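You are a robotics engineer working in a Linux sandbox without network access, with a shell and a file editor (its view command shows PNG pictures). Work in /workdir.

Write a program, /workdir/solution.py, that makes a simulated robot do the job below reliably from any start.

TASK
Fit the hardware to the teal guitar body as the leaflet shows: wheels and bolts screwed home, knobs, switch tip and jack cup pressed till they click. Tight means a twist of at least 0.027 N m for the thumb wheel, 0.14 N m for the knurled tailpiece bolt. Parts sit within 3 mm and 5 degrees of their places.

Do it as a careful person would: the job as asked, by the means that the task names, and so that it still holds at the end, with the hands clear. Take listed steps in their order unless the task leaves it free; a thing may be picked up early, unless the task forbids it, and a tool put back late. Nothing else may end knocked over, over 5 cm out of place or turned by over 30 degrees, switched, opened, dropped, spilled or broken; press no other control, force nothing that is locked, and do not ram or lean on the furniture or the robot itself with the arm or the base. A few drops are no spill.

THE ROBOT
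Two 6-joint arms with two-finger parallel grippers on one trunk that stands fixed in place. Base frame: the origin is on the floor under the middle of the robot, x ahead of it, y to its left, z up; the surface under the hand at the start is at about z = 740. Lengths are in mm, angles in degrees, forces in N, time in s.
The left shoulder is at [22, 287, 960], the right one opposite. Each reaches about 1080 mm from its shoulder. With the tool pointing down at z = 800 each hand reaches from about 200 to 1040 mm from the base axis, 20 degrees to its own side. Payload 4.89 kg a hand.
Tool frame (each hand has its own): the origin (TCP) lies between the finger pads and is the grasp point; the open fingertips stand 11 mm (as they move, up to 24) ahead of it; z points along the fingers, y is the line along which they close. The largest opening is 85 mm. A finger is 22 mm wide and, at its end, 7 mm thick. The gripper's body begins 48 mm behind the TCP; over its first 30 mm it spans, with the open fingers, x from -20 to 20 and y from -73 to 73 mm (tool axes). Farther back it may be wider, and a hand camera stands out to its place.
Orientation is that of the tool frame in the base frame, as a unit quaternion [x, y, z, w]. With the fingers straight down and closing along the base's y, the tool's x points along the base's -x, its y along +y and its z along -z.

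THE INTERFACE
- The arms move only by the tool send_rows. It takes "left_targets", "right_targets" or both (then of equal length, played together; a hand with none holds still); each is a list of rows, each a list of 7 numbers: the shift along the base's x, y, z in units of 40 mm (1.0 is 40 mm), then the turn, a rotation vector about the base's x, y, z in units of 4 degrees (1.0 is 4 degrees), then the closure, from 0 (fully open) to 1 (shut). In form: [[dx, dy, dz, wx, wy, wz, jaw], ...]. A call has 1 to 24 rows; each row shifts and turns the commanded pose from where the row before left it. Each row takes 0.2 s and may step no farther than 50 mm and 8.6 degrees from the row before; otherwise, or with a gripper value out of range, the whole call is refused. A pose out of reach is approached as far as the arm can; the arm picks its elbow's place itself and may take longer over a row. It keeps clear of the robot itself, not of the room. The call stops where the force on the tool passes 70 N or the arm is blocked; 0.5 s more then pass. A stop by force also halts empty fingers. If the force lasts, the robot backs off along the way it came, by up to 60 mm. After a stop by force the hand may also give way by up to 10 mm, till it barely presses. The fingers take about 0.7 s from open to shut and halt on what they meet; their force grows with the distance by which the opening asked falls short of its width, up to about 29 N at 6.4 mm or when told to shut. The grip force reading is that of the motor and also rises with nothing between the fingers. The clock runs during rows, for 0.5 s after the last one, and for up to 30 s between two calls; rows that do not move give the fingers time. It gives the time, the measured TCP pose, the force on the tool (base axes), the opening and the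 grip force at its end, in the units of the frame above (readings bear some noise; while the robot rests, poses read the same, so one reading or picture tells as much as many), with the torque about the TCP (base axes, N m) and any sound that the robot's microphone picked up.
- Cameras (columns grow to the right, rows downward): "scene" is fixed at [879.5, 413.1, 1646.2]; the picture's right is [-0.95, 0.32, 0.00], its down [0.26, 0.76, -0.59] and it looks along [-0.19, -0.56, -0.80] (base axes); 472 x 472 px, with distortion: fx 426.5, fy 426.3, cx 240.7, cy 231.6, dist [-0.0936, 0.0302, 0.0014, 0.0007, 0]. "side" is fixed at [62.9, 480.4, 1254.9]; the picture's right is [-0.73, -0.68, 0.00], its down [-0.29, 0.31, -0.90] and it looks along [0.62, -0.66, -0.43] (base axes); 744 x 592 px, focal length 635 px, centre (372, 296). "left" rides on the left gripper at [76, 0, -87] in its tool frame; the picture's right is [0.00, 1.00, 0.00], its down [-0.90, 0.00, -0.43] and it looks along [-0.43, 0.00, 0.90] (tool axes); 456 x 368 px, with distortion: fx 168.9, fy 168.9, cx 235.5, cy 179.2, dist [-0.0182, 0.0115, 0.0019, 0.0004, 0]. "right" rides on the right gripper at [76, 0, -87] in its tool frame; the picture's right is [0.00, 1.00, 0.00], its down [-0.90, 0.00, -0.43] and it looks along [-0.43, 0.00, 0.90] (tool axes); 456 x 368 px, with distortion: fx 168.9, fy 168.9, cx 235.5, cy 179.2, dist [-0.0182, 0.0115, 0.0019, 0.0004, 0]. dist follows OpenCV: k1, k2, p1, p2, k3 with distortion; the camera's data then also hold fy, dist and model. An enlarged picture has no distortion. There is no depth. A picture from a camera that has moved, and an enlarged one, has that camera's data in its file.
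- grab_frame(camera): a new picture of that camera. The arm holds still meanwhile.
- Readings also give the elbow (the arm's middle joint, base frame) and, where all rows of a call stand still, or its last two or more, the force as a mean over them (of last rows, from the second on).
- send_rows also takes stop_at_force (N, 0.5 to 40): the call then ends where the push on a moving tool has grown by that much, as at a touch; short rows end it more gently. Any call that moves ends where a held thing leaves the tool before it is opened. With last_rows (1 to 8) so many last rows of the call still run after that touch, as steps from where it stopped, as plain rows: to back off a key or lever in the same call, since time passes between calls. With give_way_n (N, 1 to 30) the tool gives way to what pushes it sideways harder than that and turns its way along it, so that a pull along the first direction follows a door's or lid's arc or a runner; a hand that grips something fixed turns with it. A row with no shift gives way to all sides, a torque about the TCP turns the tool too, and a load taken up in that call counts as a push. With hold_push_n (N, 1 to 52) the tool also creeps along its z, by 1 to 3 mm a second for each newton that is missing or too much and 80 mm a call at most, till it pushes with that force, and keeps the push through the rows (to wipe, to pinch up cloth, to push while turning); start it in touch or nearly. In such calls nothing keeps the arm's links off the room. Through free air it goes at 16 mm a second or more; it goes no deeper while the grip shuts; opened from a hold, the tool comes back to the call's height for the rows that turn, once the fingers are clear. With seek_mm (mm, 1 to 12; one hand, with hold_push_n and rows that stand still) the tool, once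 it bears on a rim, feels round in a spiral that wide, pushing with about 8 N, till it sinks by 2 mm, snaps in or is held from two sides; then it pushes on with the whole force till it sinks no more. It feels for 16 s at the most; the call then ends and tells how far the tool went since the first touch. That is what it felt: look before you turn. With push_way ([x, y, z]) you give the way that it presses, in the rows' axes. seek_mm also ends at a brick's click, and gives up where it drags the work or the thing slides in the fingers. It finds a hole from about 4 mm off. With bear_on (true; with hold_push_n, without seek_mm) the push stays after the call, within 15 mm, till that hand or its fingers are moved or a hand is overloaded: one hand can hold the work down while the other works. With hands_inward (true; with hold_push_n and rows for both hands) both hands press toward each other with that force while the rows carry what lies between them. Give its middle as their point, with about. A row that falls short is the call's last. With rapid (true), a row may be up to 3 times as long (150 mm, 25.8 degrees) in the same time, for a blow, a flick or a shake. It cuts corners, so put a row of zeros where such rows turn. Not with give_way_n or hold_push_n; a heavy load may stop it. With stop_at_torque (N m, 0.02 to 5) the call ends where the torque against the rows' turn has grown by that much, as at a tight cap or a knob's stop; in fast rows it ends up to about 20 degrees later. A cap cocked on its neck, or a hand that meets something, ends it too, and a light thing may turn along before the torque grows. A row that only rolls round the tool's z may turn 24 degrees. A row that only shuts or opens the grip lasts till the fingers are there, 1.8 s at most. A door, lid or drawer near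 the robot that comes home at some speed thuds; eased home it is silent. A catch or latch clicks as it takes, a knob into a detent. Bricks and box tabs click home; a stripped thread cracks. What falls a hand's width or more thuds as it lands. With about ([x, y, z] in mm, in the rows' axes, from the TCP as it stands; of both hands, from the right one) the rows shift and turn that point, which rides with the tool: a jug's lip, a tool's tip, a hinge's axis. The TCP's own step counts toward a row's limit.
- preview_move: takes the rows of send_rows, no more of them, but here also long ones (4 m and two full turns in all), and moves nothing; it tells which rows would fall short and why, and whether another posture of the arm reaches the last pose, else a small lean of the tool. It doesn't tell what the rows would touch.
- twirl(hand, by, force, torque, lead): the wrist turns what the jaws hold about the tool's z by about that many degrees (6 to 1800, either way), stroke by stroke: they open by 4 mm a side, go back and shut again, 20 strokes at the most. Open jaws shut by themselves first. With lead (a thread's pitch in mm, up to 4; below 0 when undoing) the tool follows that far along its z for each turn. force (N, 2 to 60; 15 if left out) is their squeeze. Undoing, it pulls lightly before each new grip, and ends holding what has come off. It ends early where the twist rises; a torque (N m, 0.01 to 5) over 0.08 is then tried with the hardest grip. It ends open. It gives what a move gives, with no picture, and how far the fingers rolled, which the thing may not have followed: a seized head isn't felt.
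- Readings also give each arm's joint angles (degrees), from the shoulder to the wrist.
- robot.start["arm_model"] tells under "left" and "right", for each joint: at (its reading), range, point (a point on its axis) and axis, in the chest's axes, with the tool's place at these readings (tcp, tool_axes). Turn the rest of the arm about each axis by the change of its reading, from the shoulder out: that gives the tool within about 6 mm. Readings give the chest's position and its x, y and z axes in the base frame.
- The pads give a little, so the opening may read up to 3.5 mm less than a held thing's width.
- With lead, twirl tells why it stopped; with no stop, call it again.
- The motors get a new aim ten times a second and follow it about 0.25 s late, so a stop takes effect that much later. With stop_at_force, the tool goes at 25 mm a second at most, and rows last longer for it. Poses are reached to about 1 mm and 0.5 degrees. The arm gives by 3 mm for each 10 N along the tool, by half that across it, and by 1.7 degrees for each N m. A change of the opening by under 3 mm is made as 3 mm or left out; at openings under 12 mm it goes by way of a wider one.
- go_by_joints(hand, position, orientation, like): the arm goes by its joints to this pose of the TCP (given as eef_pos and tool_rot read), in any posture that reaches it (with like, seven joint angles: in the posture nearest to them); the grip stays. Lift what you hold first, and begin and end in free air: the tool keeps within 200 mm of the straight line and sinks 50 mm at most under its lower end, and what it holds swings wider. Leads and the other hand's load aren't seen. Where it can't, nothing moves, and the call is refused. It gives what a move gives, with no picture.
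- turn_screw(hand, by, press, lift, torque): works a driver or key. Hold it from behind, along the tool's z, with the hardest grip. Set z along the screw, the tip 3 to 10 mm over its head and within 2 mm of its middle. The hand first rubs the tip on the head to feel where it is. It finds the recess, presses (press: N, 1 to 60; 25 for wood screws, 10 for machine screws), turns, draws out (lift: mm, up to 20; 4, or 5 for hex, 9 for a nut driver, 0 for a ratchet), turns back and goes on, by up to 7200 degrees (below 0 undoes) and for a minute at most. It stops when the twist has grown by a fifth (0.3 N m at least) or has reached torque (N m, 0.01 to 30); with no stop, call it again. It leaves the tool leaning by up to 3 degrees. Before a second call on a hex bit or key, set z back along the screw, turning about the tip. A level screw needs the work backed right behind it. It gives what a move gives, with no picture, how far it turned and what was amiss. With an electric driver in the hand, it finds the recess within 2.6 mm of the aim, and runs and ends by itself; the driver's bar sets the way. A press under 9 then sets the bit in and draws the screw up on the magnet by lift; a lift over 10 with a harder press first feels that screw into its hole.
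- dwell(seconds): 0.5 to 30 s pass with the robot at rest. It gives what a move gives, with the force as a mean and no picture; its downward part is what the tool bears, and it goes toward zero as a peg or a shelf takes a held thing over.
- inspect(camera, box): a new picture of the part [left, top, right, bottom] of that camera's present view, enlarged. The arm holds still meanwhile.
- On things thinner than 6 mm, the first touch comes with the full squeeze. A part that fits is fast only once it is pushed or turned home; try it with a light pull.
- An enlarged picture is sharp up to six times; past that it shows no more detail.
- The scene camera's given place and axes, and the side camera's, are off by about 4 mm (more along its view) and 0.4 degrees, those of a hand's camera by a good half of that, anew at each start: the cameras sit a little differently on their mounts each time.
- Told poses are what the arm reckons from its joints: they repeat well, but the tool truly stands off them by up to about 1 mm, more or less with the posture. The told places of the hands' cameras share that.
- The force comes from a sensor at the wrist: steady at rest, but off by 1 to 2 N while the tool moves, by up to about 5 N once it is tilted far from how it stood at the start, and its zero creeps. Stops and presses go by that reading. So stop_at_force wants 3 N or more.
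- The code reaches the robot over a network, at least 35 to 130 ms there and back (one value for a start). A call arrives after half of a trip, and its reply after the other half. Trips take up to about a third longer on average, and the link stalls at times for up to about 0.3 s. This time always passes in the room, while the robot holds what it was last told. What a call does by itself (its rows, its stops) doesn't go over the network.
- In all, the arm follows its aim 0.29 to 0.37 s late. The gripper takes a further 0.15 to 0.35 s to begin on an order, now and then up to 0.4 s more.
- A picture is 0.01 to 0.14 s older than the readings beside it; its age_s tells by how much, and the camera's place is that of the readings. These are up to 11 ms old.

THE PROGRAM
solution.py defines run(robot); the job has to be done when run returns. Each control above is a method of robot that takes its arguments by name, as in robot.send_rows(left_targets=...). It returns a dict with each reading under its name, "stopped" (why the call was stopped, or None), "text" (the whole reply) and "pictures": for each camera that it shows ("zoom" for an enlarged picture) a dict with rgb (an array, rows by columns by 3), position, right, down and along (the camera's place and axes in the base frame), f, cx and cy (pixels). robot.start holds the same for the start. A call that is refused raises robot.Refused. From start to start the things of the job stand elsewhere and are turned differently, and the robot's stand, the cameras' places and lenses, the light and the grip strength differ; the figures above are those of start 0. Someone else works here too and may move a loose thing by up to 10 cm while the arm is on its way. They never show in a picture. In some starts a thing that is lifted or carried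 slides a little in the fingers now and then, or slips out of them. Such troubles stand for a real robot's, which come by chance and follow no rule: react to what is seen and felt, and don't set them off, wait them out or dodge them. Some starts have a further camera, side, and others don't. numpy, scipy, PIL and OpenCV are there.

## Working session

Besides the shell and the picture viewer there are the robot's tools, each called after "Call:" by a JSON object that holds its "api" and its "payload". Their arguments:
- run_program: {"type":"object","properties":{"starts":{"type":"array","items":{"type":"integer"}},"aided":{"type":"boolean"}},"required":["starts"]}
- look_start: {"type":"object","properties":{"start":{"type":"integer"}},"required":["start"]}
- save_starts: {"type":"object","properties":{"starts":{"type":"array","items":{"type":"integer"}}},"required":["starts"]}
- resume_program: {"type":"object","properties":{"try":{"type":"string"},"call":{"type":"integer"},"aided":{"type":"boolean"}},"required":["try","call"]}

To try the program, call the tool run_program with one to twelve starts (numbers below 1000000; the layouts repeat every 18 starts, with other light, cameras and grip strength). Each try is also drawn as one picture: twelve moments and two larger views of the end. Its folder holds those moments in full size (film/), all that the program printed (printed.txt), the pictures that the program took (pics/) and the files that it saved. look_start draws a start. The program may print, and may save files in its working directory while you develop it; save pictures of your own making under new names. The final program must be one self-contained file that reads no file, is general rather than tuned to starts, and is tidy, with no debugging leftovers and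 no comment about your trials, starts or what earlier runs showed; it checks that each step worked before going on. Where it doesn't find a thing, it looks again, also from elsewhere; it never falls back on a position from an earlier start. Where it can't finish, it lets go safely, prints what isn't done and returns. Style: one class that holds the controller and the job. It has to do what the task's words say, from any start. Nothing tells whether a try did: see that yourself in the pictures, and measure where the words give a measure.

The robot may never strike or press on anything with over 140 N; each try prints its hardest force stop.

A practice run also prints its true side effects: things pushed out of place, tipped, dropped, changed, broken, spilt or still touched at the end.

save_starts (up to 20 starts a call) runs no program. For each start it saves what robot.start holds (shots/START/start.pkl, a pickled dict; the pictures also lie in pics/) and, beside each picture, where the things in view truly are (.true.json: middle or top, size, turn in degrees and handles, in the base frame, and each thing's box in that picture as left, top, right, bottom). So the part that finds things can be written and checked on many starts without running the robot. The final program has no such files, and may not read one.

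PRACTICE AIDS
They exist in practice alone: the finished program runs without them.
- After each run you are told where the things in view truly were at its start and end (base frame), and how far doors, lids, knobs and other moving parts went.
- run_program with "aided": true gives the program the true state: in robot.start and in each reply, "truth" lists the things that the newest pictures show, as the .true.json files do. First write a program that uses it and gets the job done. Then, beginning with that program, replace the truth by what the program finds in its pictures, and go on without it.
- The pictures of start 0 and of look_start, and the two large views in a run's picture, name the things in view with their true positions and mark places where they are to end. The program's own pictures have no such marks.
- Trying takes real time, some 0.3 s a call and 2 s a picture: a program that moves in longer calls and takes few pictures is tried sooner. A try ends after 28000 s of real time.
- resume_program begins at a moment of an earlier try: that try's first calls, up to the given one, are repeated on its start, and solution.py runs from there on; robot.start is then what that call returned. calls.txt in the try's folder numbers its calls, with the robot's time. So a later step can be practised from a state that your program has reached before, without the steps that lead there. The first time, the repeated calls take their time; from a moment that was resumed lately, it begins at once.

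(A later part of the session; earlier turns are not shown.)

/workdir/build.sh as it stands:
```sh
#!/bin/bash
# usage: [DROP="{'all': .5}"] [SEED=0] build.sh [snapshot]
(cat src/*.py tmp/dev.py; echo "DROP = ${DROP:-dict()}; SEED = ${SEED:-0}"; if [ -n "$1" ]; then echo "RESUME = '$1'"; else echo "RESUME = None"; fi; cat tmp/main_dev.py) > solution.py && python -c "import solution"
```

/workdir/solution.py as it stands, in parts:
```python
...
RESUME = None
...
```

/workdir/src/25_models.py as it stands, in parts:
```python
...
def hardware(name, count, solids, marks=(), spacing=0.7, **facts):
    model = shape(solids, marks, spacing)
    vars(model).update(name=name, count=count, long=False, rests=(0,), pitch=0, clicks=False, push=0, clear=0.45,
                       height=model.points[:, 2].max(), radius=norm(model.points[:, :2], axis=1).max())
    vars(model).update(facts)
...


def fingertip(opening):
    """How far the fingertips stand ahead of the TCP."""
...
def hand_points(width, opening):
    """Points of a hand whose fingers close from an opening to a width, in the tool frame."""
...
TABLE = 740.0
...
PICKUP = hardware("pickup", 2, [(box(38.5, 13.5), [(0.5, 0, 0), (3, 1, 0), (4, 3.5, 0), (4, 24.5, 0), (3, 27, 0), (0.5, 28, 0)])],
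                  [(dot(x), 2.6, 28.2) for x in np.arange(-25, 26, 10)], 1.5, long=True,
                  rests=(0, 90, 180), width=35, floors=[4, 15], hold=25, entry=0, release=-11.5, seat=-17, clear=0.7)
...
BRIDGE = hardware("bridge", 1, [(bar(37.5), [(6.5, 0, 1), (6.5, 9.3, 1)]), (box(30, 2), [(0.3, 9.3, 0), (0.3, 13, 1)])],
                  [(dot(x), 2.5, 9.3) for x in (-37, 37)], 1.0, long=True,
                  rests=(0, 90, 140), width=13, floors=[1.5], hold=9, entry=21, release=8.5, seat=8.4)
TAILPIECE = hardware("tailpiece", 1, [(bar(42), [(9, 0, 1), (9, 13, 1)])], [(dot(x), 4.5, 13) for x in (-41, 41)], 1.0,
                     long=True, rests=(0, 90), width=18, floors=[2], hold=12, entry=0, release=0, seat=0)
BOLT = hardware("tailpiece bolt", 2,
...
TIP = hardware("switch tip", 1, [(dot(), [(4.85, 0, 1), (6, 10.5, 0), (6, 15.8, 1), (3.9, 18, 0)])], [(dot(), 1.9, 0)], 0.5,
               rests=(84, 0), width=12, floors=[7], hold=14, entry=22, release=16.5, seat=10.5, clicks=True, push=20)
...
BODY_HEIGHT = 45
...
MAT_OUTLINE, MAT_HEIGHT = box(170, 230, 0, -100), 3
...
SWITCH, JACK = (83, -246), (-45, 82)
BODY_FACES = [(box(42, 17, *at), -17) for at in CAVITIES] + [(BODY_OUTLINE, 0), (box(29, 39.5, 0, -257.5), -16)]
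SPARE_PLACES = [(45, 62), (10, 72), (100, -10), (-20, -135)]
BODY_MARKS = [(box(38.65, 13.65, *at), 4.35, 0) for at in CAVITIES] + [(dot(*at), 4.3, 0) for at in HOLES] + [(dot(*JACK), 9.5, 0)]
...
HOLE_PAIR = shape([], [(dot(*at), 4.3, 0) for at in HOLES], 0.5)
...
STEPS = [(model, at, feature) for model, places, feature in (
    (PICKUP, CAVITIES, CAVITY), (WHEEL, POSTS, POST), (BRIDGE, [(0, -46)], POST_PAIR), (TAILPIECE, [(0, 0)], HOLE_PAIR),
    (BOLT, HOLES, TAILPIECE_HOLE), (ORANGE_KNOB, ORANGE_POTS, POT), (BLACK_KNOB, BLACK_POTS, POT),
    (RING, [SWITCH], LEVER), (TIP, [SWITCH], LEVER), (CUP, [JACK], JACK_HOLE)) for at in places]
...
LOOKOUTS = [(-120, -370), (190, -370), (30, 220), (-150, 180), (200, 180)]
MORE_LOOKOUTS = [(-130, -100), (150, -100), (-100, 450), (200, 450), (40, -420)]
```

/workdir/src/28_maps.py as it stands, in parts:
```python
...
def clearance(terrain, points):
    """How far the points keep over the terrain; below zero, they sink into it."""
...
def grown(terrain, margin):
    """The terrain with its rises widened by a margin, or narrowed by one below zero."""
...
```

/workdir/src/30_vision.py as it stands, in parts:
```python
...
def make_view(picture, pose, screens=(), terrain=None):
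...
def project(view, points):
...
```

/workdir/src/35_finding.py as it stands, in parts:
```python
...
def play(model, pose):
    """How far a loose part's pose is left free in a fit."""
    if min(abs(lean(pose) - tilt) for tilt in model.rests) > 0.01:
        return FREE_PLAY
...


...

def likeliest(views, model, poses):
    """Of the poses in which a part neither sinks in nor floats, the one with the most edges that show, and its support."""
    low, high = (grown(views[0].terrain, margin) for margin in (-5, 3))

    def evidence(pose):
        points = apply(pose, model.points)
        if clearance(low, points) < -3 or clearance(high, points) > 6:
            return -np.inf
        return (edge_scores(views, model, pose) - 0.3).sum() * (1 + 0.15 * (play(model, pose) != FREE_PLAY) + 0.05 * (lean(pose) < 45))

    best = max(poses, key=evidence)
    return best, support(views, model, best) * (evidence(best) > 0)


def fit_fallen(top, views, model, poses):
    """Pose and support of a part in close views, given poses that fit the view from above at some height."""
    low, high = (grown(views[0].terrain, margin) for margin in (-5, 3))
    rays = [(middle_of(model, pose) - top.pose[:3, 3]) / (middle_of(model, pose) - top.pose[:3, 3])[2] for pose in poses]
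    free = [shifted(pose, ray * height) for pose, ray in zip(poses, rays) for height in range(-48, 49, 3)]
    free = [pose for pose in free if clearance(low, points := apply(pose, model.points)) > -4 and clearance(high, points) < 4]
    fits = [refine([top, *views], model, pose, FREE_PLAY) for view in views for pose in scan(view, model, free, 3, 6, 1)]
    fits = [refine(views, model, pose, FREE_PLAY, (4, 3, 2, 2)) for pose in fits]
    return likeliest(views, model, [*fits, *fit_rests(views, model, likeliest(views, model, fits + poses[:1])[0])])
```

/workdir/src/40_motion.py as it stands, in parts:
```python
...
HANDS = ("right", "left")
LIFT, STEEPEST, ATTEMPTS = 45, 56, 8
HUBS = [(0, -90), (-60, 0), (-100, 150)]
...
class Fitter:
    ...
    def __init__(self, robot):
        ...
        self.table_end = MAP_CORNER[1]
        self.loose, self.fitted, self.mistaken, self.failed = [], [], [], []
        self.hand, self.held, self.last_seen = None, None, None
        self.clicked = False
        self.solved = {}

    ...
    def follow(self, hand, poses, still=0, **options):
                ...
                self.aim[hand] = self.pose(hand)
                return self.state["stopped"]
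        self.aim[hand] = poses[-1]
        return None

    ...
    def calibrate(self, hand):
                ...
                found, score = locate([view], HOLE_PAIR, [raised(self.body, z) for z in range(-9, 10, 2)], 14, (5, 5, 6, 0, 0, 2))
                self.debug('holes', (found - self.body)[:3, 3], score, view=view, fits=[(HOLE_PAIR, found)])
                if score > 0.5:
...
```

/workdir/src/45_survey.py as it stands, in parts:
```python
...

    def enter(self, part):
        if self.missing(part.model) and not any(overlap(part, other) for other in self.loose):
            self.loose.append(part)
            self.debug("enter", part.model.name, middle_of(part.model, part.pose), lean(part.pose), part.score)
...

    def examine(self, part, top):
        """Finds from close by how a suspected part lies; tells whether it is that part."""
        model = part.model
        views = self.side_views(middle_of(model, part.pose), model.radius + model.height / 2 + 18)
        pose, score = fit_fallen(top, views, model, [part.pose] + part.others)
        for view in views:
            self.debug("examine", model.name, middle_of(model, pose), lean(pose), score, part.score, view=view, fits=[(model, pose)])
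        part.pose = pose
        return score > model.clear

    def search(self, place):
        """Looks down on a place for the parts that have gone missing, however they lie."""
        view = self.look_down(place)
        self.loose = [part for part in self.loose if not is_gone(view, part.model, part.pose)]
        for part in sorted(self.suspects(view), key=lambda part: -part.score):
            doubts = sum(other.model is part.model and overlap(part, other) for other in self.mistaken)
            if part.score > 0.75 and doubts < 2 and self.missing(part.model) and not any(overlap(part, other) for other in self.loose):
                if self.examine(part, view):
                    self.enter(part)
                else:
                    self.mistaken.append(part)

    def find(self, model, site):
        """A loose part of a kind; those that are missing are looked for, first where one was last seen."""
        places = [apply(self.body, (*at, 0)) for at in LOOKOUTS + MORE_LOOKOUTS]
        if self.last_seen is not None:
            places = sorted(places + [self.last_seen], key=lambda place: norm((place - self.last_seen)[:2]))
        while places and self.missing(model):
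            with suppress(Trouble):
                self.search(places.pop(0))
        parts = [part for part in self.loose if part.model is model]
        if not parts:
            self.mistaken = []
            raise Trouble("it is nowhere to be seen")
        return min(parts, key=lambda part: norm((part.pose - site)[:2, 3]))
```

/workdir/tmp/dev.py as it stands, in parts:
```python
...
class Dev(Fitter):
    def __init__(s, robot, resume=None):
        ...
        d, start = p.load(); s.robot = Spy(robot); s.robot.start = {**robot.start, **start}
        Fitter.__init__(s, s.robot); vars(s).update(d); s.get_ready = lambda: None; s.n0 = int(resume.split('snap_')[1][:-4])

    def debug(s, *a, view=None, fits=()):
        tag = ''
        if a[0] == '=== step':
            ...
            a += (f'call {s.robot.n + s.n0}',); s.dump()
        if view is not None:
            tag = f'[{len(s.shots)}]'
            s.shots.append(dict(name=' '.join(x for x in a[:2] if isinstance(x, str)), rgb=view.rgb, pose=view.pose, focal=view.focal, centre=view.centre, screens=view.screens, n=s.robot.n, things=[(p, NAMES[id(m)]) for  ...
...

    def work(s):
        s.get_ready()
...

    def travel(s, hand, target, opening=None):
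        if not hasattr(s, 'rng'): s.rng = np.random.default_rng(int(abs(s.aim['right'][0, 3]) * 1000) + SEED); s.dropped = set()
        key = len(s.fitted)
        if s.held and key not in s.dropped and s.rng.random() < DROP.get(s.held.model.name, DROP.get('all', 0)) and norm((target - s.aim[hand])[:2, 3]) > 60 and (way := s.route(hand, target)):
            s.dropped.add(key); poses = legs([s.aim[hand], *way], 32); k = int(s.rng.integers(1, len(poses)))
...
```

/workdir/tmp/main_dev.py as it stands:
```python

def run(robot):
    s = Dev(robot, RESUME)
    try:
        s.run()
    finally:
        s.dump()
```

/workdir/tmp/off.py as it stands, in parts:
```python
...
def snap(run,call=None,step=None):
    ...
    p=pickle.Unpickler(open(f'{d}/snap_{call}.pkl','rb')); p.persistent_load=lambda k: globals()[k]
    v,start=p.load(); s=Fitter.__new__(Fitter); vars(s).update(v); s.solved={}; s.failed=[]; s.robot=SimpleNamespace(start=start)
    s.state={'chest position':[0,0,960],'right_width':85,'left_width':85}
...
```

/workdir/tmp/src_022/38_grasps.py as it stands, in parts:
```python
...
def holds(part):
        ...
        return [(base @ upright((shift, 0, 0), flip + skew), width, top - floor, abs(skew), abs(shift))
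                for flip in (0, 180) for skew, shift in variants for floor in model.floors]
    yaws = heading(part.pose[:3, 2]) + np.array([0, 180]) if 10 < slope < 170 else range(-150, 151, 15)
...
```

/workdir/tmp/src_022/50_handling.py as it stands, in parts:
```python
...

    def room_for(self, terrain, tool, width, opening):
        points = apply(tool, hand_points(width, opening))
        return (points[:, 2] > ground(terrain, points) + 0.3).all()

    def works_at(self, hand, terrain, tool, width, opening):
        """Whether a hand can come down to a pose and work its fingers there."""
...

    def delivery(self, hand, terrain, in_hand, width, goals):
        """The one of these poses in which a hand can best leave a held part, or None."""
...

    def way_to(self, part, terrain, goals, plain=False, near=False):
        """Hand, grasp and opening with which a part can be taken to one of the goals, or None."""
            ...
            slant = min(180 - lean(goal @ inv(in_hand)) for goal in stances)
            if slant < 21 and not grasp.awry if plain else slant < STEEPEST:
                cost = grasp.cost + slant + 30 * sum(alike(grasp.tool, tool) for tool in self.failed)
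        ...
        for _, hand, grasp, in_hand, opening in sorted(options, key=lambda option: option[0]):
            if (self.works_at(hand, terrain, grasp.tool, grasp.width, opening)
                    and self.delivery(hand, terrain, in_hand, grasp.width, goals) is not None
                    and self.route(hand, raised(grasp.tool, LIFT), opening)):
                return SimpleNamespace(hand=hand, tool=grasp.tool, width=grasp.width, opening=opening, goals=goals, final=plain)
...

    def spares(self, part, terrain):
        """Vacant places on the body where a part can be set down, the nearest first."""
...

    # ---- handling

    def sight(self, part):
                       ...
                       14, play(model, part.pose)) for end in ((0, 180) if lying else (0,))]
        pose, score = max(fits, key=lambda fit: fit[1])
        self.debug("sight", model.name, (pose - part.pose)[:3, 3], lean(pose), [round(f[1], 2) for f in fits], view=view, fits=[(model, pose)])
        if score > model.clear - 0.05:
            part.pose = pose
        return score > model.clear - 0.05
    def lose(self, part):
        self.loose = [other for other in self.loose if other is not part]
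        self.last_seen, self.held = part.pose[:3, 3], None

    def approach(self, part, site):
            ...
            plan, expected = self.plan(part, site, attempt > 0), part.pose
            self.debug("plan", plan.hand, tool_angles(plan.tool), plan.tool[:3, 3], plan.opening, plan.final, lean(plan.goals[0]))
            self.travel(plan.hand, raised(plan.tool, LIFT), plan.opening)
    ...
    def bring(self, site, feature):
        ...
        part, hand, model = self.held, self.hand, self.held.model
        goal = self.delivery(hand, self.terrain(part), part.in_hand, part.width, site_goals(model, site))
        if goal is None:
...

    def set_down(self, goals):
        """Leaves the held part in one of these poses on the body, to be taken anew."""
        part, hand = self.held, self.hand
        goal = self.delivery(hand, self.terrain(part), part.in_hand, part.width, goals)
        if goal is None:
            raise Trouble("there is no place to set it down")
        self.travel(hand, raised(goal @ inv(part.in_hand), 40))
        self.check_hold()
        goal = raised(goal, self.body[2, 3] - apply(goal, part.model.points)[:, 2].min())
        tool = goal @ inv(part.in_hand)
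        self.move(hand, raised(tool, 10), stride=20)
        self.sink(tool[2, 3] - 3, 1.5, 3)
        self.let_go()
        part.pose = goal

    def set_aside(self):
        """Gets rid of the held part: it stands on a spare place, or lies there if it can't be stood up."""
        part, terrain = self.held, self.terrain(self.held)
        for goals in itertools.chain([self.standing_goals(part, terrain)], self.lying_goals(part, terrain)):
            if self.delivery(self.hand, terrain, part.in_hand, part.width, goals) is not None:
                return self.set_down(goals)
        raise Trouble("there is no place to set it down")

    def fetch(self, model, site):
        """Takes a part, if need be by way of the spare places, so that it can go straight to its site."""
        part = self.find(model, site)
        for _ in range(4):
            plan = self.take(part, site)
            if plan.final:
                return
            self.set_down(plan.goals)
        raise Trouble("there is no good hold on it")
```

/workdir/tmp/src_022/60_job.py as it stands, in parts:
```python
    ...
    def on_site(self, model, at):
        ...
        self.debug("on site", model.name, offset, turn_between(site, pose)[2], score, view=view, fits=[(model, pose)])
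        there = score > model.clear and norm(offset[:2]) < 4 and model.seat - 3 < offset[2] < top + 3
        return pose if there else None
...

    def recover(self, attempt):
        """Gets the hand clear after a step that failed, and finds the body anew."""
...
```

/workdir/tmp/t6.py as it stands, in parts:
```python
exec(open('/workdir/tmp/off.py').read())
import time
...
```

View /workdir/tmp/a.png

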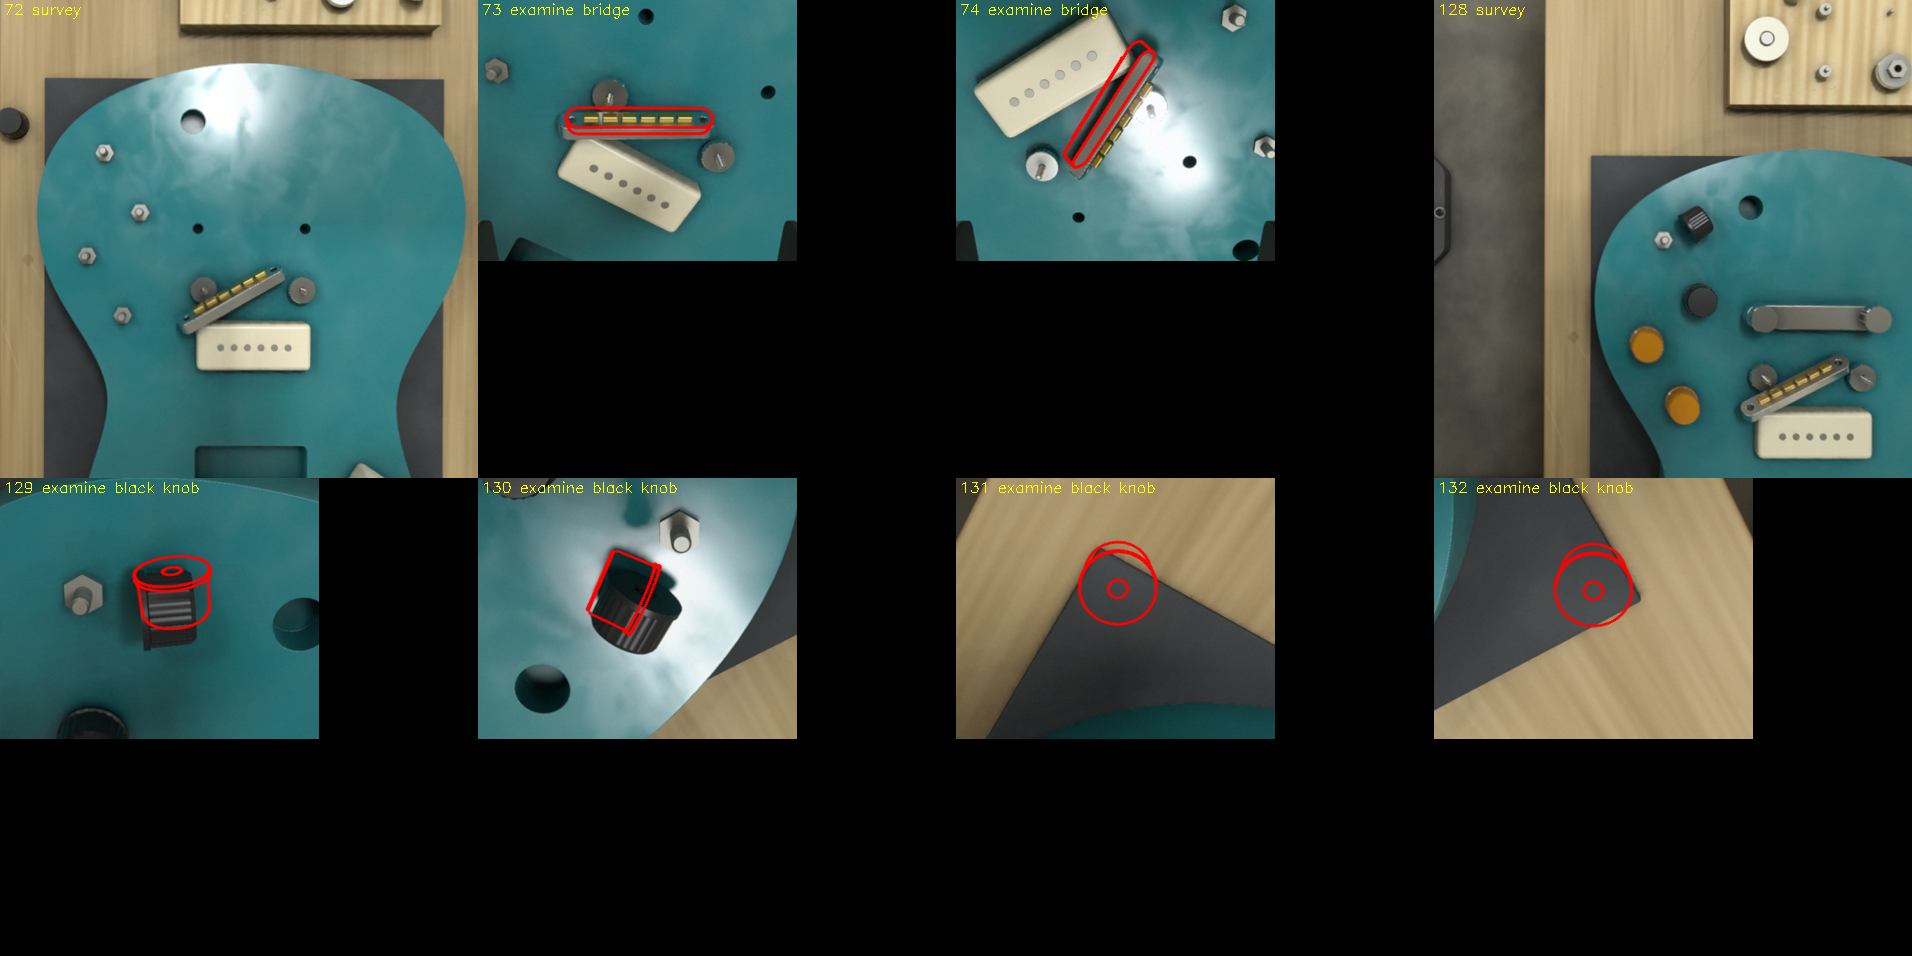

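```bash
cd /workdir && cat > tmp/ed.py <<'E'
def sub(p,a,b):
    p='/workdir/src/'+p; s=open(p).read(); assert s.count(a)>=1,(p,a); open(p,'w').write(s.replace(a,b))
def between(p,a,b,new):
    p='/workdir/src/'+p; s=open(p).read(); i=s.index(a); j=s.index(b,i) if b else len(s); open(p,'w').write(s[:i]+new+s[j:])
E
python - <<'E'
exec(open('tmp/ed.py').read())
p='35_finding.py'
sub(p,"for tilt in model.rests) > 0.01:","for tilt in (0, *model.rests)) > 0.01:")
between(p,'def likeliest(',None,'''def likeliest(views, model, poses):
    """Of the poses in which a part neither sinks in nor floats, the one with the most edges that show, and its support.

    A part is likelier to rest than to lean, above all where there is nothing to lean on.
    """
    low, high = (grown(views[0].terrain, margin) for margin in (-5, 3))

    def evidence(pose):
        points = apply(pose, model.points)
        if clearance(low, points) < -3 or clearance(high, points) > 6:
            return -np.inf
        level = ground(high, points).max() - ground(low, points).min() < 1
        odds = 1 if play(model, pose) != FREE_PLAY else 0.6 if level else 0.87
        return (edge_scores(views, model, pose) - 0.3).sum() * (odds + 0.05 * (lean(pose) < 45))

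    best = max(poses, key=evidence)
    return best, support(views, model, best) * (evidence(best) > 0)


def fit_fallen(top, views, model, poses):
    """Pose and support of a part in close views, given poses that fit the view from above at some height."""
    low, high = (grown(views[0].terrain, margin) for margin in (-5, 3))
    rays = [(middle_of(model, pose) - top.pose[:3, 3]) / (middle_of(model, pose) - top.pose[:3, 3])[2] for pose in poses]
    free = [shifted(pose, ray * height) for pose, ray in zip(poses, rays) for height in range(-48, 49, 3)]
    free = [pose for pose in free if clearance(low, points := apply(pose, model.points)) > -4 and clearance(high, points) < 4]
    fits = [refine([top, *views], model, pose, FREE_PLAY) for view in views for pose in scan(view, model, free, 3, 6, 1)]
    fits += [pose @ frame(UP * model.height, (180, 0, 0)) for pose in fits]
    fits = [refine(views, model, pose, FREE_PLAY, (4, 3, 2, 2)) for pose in fits]
    best = likeliest(views, model, fits + poses[:1])[0]
    return likeliest(views, model, [best, *fit_rests(views, model, best)])
''')
p='38_grasps.py'
sub(p,"for flip in (0, 180) for skew, shift in variants for floor in model.floors]","for flip in (0, 180) for skew, shift in variants for floor in ([0.68 * top] if roll else model.floors)]")
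p='25_models.py'
sub(p,"push=0, clear=0.45,\n","push=0, clear=0.45,\n                       steepest=63 if facts.get(\"long\") else 56, ")
sub(p,"56,                        height","56, height")
sub(p,"SPARE_PLACES = [(45, 62), (10, 72), (100, -10), (-20, -135)]","SPARE_PLACES = [(45, 62), (10, 72), (100, -10), (105, 45), (-20, -135), (-85, -215)]")
p='40_motion.py'
sub(p,"LIFT, STEEPEST, ATTEMPTS = 45, 56, 8","LIFT, ATTEMPTS = 45, 8")
sub(p,'''                return self.state["stopped"]
        self.aim[hand] = poses[-1]
''','''                return self.state["stopped"]
            self.aim[hand] = poses[:k + 25][-1]
''')
p='45_survey.py'
between(p,'    def examine(',None,'''    def examine(self, part, top):
        """Finds from close by how a suspected part lies, and adds to its score; that falls to 0 if it is no such part."""
        model = part.model
        views = self.side_views(middle_of(model, part.pose), model.radius + model.height / 2 + 18)
        part.pose, score = fit_fallen(top, views, model, [part.pose] + part.others)
        self.debug("examine", model.name, middle_of(model, part.pose), lean(part.pose), score, part.score, views=views, fits=[(model, part.pose)])
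        part.score = (part.score + score) * (score > model.clear)

    def doubts(self, part):
        return sum(other.model is part.model and overlap(part, other) for other in self.doubtful)

    def search(self, place):
        """Looks down on a place for the parts that have gone missing, however they lie."""
        view = self.look_down(place)
        self.loose = [part for part in self.loose if not is_gone(view, part.model, part.pose)]
        for part in sorted(self.suspects(view), key=lambda part: -part.score):
            if part.score > 0.75 and self.doubts(part) < 2 and self.is_new(part):
                self.examine(part, view)
                if part.score > 1.85:
                    self.enter(part)
                else:
                    self.doubtful.append(part)

    def find(self, model, site):
        """A loose part of a kind; those that are missing are looked for, first where one was last seen."""
        places = [apply(self.body, (*at, 0)) for at in LOOKOUTS + MORE_LOOKOUTS]
        if self.last_seen is not None:
            places = sorted(places + [self.last_seen], key=lambda place: norm((place - self.last_seen)[:2]))
        while places and self.missing(model):
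            with suppress(Trouble):
                self.search(places.pop(0))
        for part in sorted(self.doubtful, key=lambda part: -part.score):
            if part.model is model and part.score and not any(other.model is model for other in self.loose):
                self.enter(part)
        parts = [part for part in self.loose if part.model is model]
        if not parts:
            self.doubtful = []
            raise Trouble("it is nowhere to be seen")
        return min(parts, key=lambda part: norm((part.pose - site)[:2, 3]))
''')
sub(p,'''    def enter(self, part):
        if self.missing(part.model) and not any(overlap(part, other) for other in self.loose):
''','''    def is_new(self, part):
        return self.missing(part.model) and not any(overlap(part, other) for other in self.loose)

    def enter(self, part):
        if self.is_new(part):
''')
p='50_handling.py'
between(p,'    def room_for(','    def works_at(','''    def room_for(self, terrain, tool, width, opening):
        return clearance(terrain, apply(tool, hand_points(width, opening))) > 0.3

''')
between(p,'    def delivery(','    def way_to(','''    def delivery(self, hand, terrain, part, goals):
        """The one of these poses in which a hand can best leave a part that it holds, or None."""
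        for goal in sorted(goals, key=lambda goal: -round((goal @ inv(part.in_hand))[1, 1], 2)):
            tool = goal @ inv(part.in_hand)
            if lean(tool) > 180 - part.model.steepest and self.works_at(hand, terrain, tool, part.width, part.width + 6):
                return goal
        return None

''')
sub(p,"slant < STEEPEST:","slant < part.model.steepest:")
sub(p,'''            if (self.works_at(hand, terrain, grasp.tool, grasp.width, opening)
                    and self.delivery(hand, terrain, in_hand, grasp.width, goals) is not None
''','''            held = SimpleNamespace(model=part.model, in_hand=in_hand, width=grasp.width)
            if (self.works_at(hand, terrain, grasp.tool, grasp.width, opening) and self.delivery(hand, terrain, held, goals) is not None
''')
between(p,'    def spares(','    # ---- handling','''    def spares(self, part, terrain, stances, yaws=range(0, 360, 15)):
        """Poses in which a part can be left in one of these stances on a vacant place on the body, the nearest first."""
        places = sorted((self.body @ frame((*at, 0)) for at in SPARE_PLACES), key=lambda place: norm((place - part.pose)[:2, 3]))
        poses = [place @ upright((0, 0, 0), yaw) @ stance for place in places for yaw in yaws for stance in stances]
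        margin = 12 if part.model.long else 3
        low, high = (grown(terrain, side * margin) for side in (-1, 1))
        return [pose for pose in poses if all(abs(ground(heights, apply(pose, part.model.points[::5])) - self.body[2, 3]).max() < 1
                                              for heights in (low, high))]

    def stages(self, part, terrain):
        """Sets of poses on the spare places that bring a part nearer to standing free, the best first."""
        model = part.model
        standing = self.spares(part, terrain, [frame(UP * max(0.5 - model.floors[0], 0))])
        yield [goal for goal in standing if lean(part.pose) > 10 or not alike(goal, part.pose, 360)]
        if model.long:
            side = 90 * max(round(lean(part.pose) / 90), 1)
            for gap, turn in itertools.product((0, 1.5, 3), (62, 56, 50)):
                yield self.spares(part, terrain, [raised(resting(model, way * (side - turn), 0), gap) for way in (-1, 1)])
        else:
            for tilt in (tilt for tilt in model.rests if tilt % 180):
                for pose in self.spares(part, terrain, [resting(model, tilt, 0)], (120, -120, 90, -90)):
                    if self.way_to(SimpleNamespace(model=model, pose=pose), terrain, standing):
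                        yield [pose, pose @ upright((0, 0, 0), 180)]

    def plan(self, part, site, near):
        """How to take a part: straight to its site if that can be done, or else a stage nearer to that; or None."""
        terrain = self.terrain(part)
        plans = itertools.chain([self.way_to(part, terrain, site_goals(part.model, site), True, near)] if lean(part.pose) < 10 else [],
                                (self.way_to(part, terrain, goals, False, near) for goals in self.stages(part, terrain)))
        return next(filter(None, plans), None)

''')
sub(p,'''        pose, score = max(fits, key=lambda fit: fit[1])
        self.debug("sight"''','''        pose, score = max(fits, key=lambda fit: fit[1])
        if play(model, part.pose) == FREE_PLAY:
            pose, score = likeliest([view], model, [pose, *fit_rests([view], model, part.pose)])
        self.debug("sight"''')
sub(p,'''[round(f[1], 2) for f in fits], view=view''','''score, view=view''')
sub(p,'''        self.last_seen, self.held = part.pose[:3, 3], None
''','''        self.last_seen, self.held, part.score = part.pose[:3, 3], None, 0

    def drag(self, part):
        """Draws a part that can't be taken toward open ground, with the shut fingers lightly on its top."""
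        terrain, points = self.terrain(part), apply(part.pose, part.model.points)
        middle = middle_of(part.model, part.pose)
        top = np.r_[middle[:2], points[norm((points - middle)[:, :2], axis=1) < part.model.width * 0.6, 2].max()]
        higher = (terrain > points[:, 2].min() + 4).astype(np.uint8)
        room = cv2.distanceTransform(1 - higher, cv2.DIST_L2, 3)

        def gain(shift):
            stays_up = ground(terrain, middle + shift * 1.3) > ground(terrain, middle) - 4
            return stays_up * sum(np.percentile(ground(room, points + shift * share), 10) for share in (0.25, 0.5, 1))

        shifts = sorted((apply(upright((0, 0, 0), yaw), (35, 0, 0)) for yaw in range(0, 360, 20)), key=gain, reverse=True)
        for shift, tilt, yaw, hand in itertools.product(shifts[:4], (0, 20, -20, 40), (0, 45, -45, 90, -90, 135, -135), HANDS):
            tool = tool_pose(top, yaw, tilt) @ frame((11 * np.sign(tilt), 0, -fingertip(0)))
            if all(self.works_at(hand, terrain, shifted(tool, shift * share), 0, 0) for share in (0, 0.5, 1)):
                self.debug("drag", hand, top, shift, tilt, yaw)
                self.travel(hand, raised(tool, 15), 0)
                self.sink(tool[2, 3] - 3, 1.5, 3)
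                self.follow(hand, leg(self.aim[hand], shifted(self.aim[hand], shift), 5), stop_at_force=8)
                return self.rise(20)
        raise Trouble("there is no way to take it")
''')
sub(p,'''            self.debug("plan", plan.hand''','''            if plan is None:
                self.drag(part)
                raise Trouble("it lies too awkwardly")
            self.debug("plan", plan.hand''')
sub(p,'''                self.mistaken.append(part)
                raise Trouble("it is no longer there")''','''                self.doubtful.append(part)
                raise Trouble("it is no longer there")''')
sub(p,"self.delivery(hand, self.terrain(part), part.in_hand, part.width, site_goals(model, site))","self.delivery(hand, self.terrain(part), part, site_goals(model, site))")
between(p,'    def set_down(',None,'''    def set_down(self, goals):
        """Leaves the held part in one of these poses on the body, to be taken anew. A long part left on its edge falls over."""
        part, hand = self.held, self.hand
        goal = self.delivery(hand, self.terrain(part), part, goals)
        if goal is None:
            raise Trouble("there is no place to set it down")
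        self.travel(hand, raised(goal @ inv(part.in_hand), 40))
        self.check_hold()
        tool, gap = goal @ inv(part.in_hand), apply(goal, part.model.points)[:, 2].min() - self.body[2, 3]
        self.move(hand, raised(tool, 10), stride=20)
        self.sink(tool[2, 3] - 3 * (gap < 0.5), 1.5, 3)
        self.let_go()
        part.pose = raised(goal, -gap)
        self.move(hand, self.aim[hand] @ frame(-UP * 25), stride=10)
        if play(part.model, goal) == FREE_PLAY:
            self.lose(part)

    def set_aside(self):
        """Gets rid of the held part on a spare place."""
        part, terrain = self.held, self.terrain(self.held)
        part.pose = self.pose(self.hand) @ part.in_hand
        self.set_down(next((goals for goals in self.stages(part, terrain) if self.delivery(self.hand, terrain, part, goals) is not None), []))

    def fetch(self, model, site):
        """Takes a part, if need be by way of the spare places, so that it can go straight to its site."""
        for _ in range(5):
            plan = self.take(self.find(model, site), site)
            if plan.final:
                return
            self.set_down(plan.goals)
        raise Trouble("there is no good hold on it")
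''')
sub('40_motion.py',"self.mistaken","self.doubtful")
p='60_job.py'
sub(p,"self.mistaken","self.doubtful")
between(p,'    def recover(',None,'''    def get_clear(self):
        """Gets the hand away from the work after something has failed."""
        if self.held and not self.still_held():
            self.held.pose = self.pose(self.hand)
            self.lose(self.held)
        if not self.held and self.closure[self.hand] == 1:
            self.set_jaws(self.state[self.hand + "_width"] + 6)
        if self.pose(self.hand)[2, 3] < self.body[2, 3] + 120:
            self.rise(40)

    def recover(self, attempt):
        """Finds the body anew. The tailpiece, while no bolt holds it, is fitted again if it has been shifted."""
        self.get_clear()
        self.find_body()
        if self.held and attempt > 1:
            self.set_aside()
        if not self.held and self.fitted and self.fitted[-1][1] is TAILPIECE:
            at, pose = self.fitted[-1][0], self.on_site(TAILPIECE, (0, 0))
            if pose is None or abs(apply(pose, HOLE_PAIR.points) - apply(self.body, HOLE_PAIR.points))[:, :2].max() > 2:
                self.fitted.pop()
                self.last_seen = apply(self.body, at)
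                self.put_on(*STEPS[len(self.fitted)])
                self.fitted.append((at, TAILPIECE))

    # ---- the job

    def get_ready(self):
        if self.body is None:
            self.glimpse_body()
        self.find_body()
        self.mat = raised(self.body, MAT_HEIGHT - BODY_HEIGHT)
        self.find_bounds()
        for hand in HANDS[::-1]:
            if hand not in self.calibrated:
                self.calibrate(hand)
        self.survey(LOOKOUTS)
        if self.tray is None:
            self.loose = []
            self.survey(MORE_LOOKOUTS + LOOKOUTS)
        self.ready = True

    def work(self):
        """Takes the steps in their order, each with several attempts."""
        attempt = 0
        while len(self.fitted) < len(STEPS):
            try:
                if not self.ready:
                    self.get_ready()
                    attempt = 0
                self.debug("=== step", STEPS[len(self.fitted)][0].name, attempt)
                if attempt:
                    self.recover(attempt)
                self.fit(*STEPS[len(self.fitted)], again=attempt > 0)
                attempt = 0
            except (Trouble, self.robot.Refused) as trouble:
                self.debug("TROUBLE", str(trouble))
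                attempt += 1
                if attempt == ATTEMPTS:
                    raise

    def let_go_safely(self):
        """Puts down what is still held: on a spare place, or else on whatever is under it."""
        with suppress(Trouble, self.robot.Refused):
            self.get_clear()
            if self.held:
                self.set_aside()
        if self.held:
            self.sink(TABLE, 3, 3)
            self.let_go()

    def run(self):
        try:
            self.work()
        except (Trouble, self.robot.Refused) as trouble:
            left = [model.name for model, _, _ in STEPS[len(self.fitted):]]
            print(f"Stopped at the {left[0]}: {trouble}. Not done: {', '.join(left)}.")
            if self.hand:
                self.let_go_safely()
        for hand in sorted(HANDS, key=lambda hand: hand != self.hand):
            with suppress(Trouble, self.robot.Refused):
                self.park(hand)
''')
sub('40_motion.py',"        self.clicked = False\n","        self.ready = self.clicked = False\n")
E
sed -n 1,12p src/25_models.py | tail -1; sed -n 9,16p src/25_models.py
```

```text
                       steepest=63 if facts.get("long") else 56, height=model.points[:, 2].max(), radius=norm(model.points[:, :2], axis=1).max())
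def hardware(name, count, solids, marks=(), spacing=0.7, **facts):
    model = shape(solids, marks, spacing)
    vars(model).update(name=name, count=count, long=False, rests=(0,), pitch=0, clicks=False, push=0, clear=0.45,
                       steepest=63 if facts.get("long") else 56, height=model.points[:, 2].max(), radius=norm(model.points[:, :2], axis=1).max())
    vars(model).update(facts)
    return model
```

```bash
cd /workdir && python - <<'E'
exec(open('tmp/ed.py').read())
p='25_models.py'
between(p,'    vars(model).update(name=name','    vars(model).update(facts)','''    vars(model).update(name=name, count=count, long=False, rests=(0,), pitch=0, clicks=False, push=0, clear=0.45, slack=4,
                       height=model.points[:, 2].max(), radius=norm(model.points[:, :2], axis=1).max())
    model.steepest = 63 if facts.get("long") else 56
''')
sub(p,"entry=0, release=0, seat=0)","entry=0, release=0, seat=0, slack=2.5)")
p='60_job.py'
between(p,'    def recover(','    # ---- the job','''    def recover(self, attempt):
        self.get_clear()
        self.find_body()
        if self.held and attempt > 1:
            self.set_aside()

''')
sub(p,"norm(offset[:2]) < 4 and","norm(offset[:2]) < model.slack and")
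sub(p,'''        self.clicked = False
        pose = self.on_site(model, at) if again and not self.held else None
        if pose is None:
''','''        self.clicked, pose = False, None
        if again and not self.held:
            pose = self.on_site(model, at)
            if pose is None and self.fitted and self.fitted[-1][1] is TAILPIECE and self.on_site(TAILPIECE, (0, 0)) is None:
                self.last_seen = apply(self.body, self.fitted.pop()[0])
                raise Trouble("the tailpiece has shifted")
        if pose is None:
''')
sub(p,'''        attempt = 0
        while len(self.fitted) < len(STEPS):
''','''        attempt = failures = 0
        while len(self.fitted) < len(STEPS):
''')
sub(p,'''                attempt += 1
                if attempt == ATTEMPTS:
''','''                attempt, failures = attempt + 1, failures + 1
                if attempt == ATTEMPTS or failures == 4 * ATTEMPTS:
''')
s=open('tmp/dev.py').read()
i=s.index('    def work(s):'); j=s.index('    def travel(')
s=s[:i]+'''    def fit(s, model, at, feature, again):
        if len(s.fitted) >= STOP: raise KeyboardInterrupt
        if len(s.fitted) in SKIP:
            s.skipped = getattr(s, 'skipped', []) + [model]; s.fitted.append(((*at, -40), SimpleNamespace(**vars(model)))); NAMES[id(s.fitted[-1][1])] = NAMES[id(model)]; return
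        try: Fitter.fit(s, model, at, feature, again)
        except Trouble as trouble:
            'on purpose' in str(trouble) or print('T', model.name[:12], str(trouble)[:32]); raise

'''+s[j:]
s=s.replace("def debug(s, *a, view=None, fits=()):\n        tag = ''","def debug(s, *a, view=None, views=(), fits=()):\n        tag = ''")
s=s.replace("        if view is not None:\n","        for view in [view] if view is not None else views:\n")
s=s.replace("s.get_ready = lambda: None;","s.ready = True;")
s=s.replace("if s.held and key not in s.dropped and","if s.held and key not in s.dropped and lean(s.held.pose) < 10 and")
open('tmp/dev.py','w').write(s)
open('tmp/main_dev.py','w').write('''

def run(robot):
    s = Dev(robot, RESUME)
    try:
        s.run()
    except KeyboardInterrupt:
        print('stop after', len(s.fitted))
    except Exception as e:
        import traceback
        print('CRASH', repr(e)[:100]); traceback.print_exc(file=s.robot.f)
    s.robot.f.flush(); s.dump()
''')
s=open('build.sh').read().replace('SEED = ${SEED:-0}"','SEED = ${SEED:-0}; STOP = ${STOP:-99}; SKIP = ${SKIP:-()}"'); open('build.sh','w').write(s)
s=open('tmp/off.py').read().replace("s.failed=[];","s.failed=[]; s.doubtful=[];"); open('tmp/off.py','w').write(s)
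E
cat build.sh; ./build.sh; cat > tmp/t1.py <<'E'
exec(open('/workdir/tmp/off.py').read())
import time
def show(s,part,site):
    t=time.time(); pl=s.plan(part,site,False)
    if pl is None: print('  ',part.model.name,part.pose[:3,3],round(lean(part.pose)),'NONE',round(time.time()-t,1)); return None,None
    ih=gripped(part,pl.tool); g=s.delivery(pl.hand,s.terrain(part),SimpleNamespace(model=part.model,in_hand=ih,width=pl.width),pl.goals)
    print('  ',part.model.name,middle_of(part.model,part.pose).round(),round(lean(part.pose)),'->',pl.hand,tool_angles(pl.tool).round(),round(pl.opening),pl.final,(inv(s.body)@g)[:3,3].round(),round(lean(g)),'gap',round(apply(g,part.model.points)[:,2].min()-785,1),tool_angles(g@inv(ih)).round(),round(time.time()-t,1),'s')
    return pl,g
def chain(s,part,site):
    for k in range(4):
        pl,g=show(s,part,site)
        if pl is None or pl.final: break
        part.pose=g
        if play(part.model,g)==FREE_PLAY:
            part.pose=shifted(resting(part.model,0 if lean(g)<60 else 90,heading(g[:3,0])),(*middle_of(part.model,g)[:2],785))
if __name__=='__main__':
  for r in (56,62):
    s=snap(f'019_start{r}',step='switch tip'); print(r)
    chain(s,[p for p in s.loose if p.model is TIP][0],s.body@frame((*SWITCH,0)))
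  for r in ('022_start87','022_start86'):
    for name,m in (('pickup',PICKUP),('bridge',BRIDGE),('tailpiece',TAILPIECE)):
      for tilt in m.rests[1:]:
        s=snap(r,step=name); part=[p for p in s.loose if p.model is m][0]; print(r,tilt)
        part.pose=shifted(resting(m,tilt,heading(part.pose[:3,0])),part.pose[:3,3])
        chain(s,part,s.body@frame((*[at for mm,at,_ in STEPS if mm is m][0],0)))
E
timeout 550 python tmp/t1.py
```

```text
#!/bin/bash
# usage: [DROP="{'all': .5}"] [SEED=0] build.sh [snapshot]
(cat src/*.py tmp/dev.py; echo "DROP = ${DROP:-dict()}; SEED = ${SEED:-0}; STOP = ${STOP:-99}; SKIP = ${SKIP:-()}"; if [ -n "$1" ]; then echo "RESUME = '$1'"; else echo "RESUME = None"; fi; cat tmp/main_dev.py) > solution.py && python -c "import solution"
56
   switch tip [732. 109. 762.] 83 -> right [ 9. -0. -0.] 26 False [14. 64.  5.] 84 gap 0.0 [120.   1.   0.] 0.7 s
   switch tip [770.  -2. 791.] 84 -> right [120.  55.  -0.] 26 False [10. 72.  0.] 0 gap 0.0 [ -0. -29.  -0.] 0.1 s
   switch tip [770.  -2. 794.] 0 -> right [0. 0. 0.] 26 True [  83. -246.   16.] 0 gap 16.5 [-0.  0.  0.] 0.2 s
62
   switch tip [760. 148. 762.] 82 -> right [-85.   0.   0.] 18 False [14. 64.  5.] 84 gap 0.0 [120.   2.   0.] 0.7 s
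   switch tip [769.  -2. 791.] 84 -> right [120.  55.   0.] 26 False [10. 72.  0.] 0 gap 0.0 [ -0. -29.   0.] 0.1 s
   switch tip [769.  -2. 794.] 0 -> right [0. 0. 0.] 26 True [  83. -246.   16.] 0 gap 16.5 [-0. -0.  0.] 0.2 s
022_start87 90
   pickup [ 697. -717.  757.] 90 -> right [-52. -20.   0.] 42 False [106. -16.   8.] 34 gap 0.0 [ 28. -11.  58.] 1.2 s
   pickup [ 660. -283.  799.] 0 -> right [45.  0. -0.] 49 True [  0. -88. -12.] 0 gap -11.5 [ 0. -0. -0.] 0.3 s
022_start87 180
   pickup [ 697. -717.  754.] 180 -> right [-52. -20.   0.] 49 False [45. 73. 30.] 130 gap 0.0 [ 16. -13. -52.] 6.4 s
   pickup [ 605. -211.  802.] 90 -> right [ 0. -0.  0.] 42 False [52. 66.  8.] 34 gap 0.0 [120.   0.  56.] 4.2 s
   pickup [ 605. -211.  799.] 0 -> right [-60.   0.  -0.] 49 True [  0. -88. -12.] 0 gap -11.5 [ 0. -0. -0.] 0.2 s
022_start87 90
   bridge [ 473.5  -688.07  746.4 ] 90 NONE 42.3
022_start87 140
   bridge [ 474.92 -686.23  751.34] 140 NONE 3.2
022_start87 90
   tailpiece [ 394. -697.  749.] 90 -> right [-76.   0.   0.] 27 False [104. -10.   7.] 40 gap 1.5 [90.  0. 50.] 18.9 s
   tailpiece [ 660. -283.  792.] 0 -> right [-90.   0.   0.] 32 True [0. 0. 0.] 0 gap 0.0 [ 0. -0. -0.] 0.2 s
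022_start86 90
   pickup [ 803. -441.  757.] 90 -> right [-17. -30.  -0.] 49 False [45. 70.  8.] 34 gap 0.0 [ 25. -16. -60.] 2.7 s
   pickup [805. -11. 799.] 0 -> right [-0. -0.  0.] 49 True [  0. -88. -12.] 0 gap -11.5 [-0. -0.  0.] 0.3 s
022_start86 180
   pickup [ 803. -441.  754.] 180 -> right [-17. -30.  -0.] 56 False [45. 73. 30.] 130 gap 0.0 [ 24. -19. -54.] 6.0 s
   pickup [805. -11. 802.] 90 -> left [-0. -0. -0.] 42 False [45. 70.  8.] 34 gap 0.0 [ -0.   0. -56.] 4.7 s
   pickup [805. -11. 799.] 0 -> right [-0. -0.  0.] 49 True [  0. -88. -12.] 0 gap -11.5 [-0. -0.  0.] 0.3 s
022_start86 90
   bridge [ 919.91 -466.14  746.35] 90 NONE 7.5
022_start86 140
   bridge [ 921.95 -467.25  751.28] 140 NONE 3.4
022_start86 90
   tailpiece [ 669. -492.  749.] 90 -> right [39. 35. -0.] 27 False [104. -12.   7.] 40 gap 1.5 [-148.   22.  -55.] 8.3 s
   tailpiece [859. -83. 792.] 0 -> right [60.  0.  0.] 32 True [0. 0. 0.] 0 gap 0.0 [-0. -0.  0.] 0.2 s
```

```bash
cd /workdir && cat > tmp/t7.py <<'E'
exec(open('/workdir/tmp/lib.py').read())
def view_of(e): return make_view(dict(rgb=e['rgb'],f=e['focal'],cx=e['centre'][0],cy=e['centre'][1]),e['pose'],e['screens'])
S=pickle.load(open('runs/022_start73/shots.pkl','rb')); e=S[1]; v=view_of(e); im=cv2.resize(v.rgb,None,fx=2,fy=2); im=(255*(im/255.)**.6).astype(np.uint8)
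w=0; tip=24
for x,col in ((7,(255,0,0)),(18,(0,255,0))):
  for s in (-1,1):
    P=[(x,s*(w/2+7),tip),(x,s*(w/2+14),tip-35),(x,s*(w/2+32),tip-48),(x,s*64,-58)]
    px=project(v,apply(e['tool'],P))*2
    cv2.polylines(im,[px.round().astype(np.int32)],False,col,1)
    for q in px: cv2.circle(im,tuple(int(a) for a in q),4,col,-1)
sheet([im],'tmp/a.png',1)
E
python tmp/t7.py
```

```text
(no output)
```

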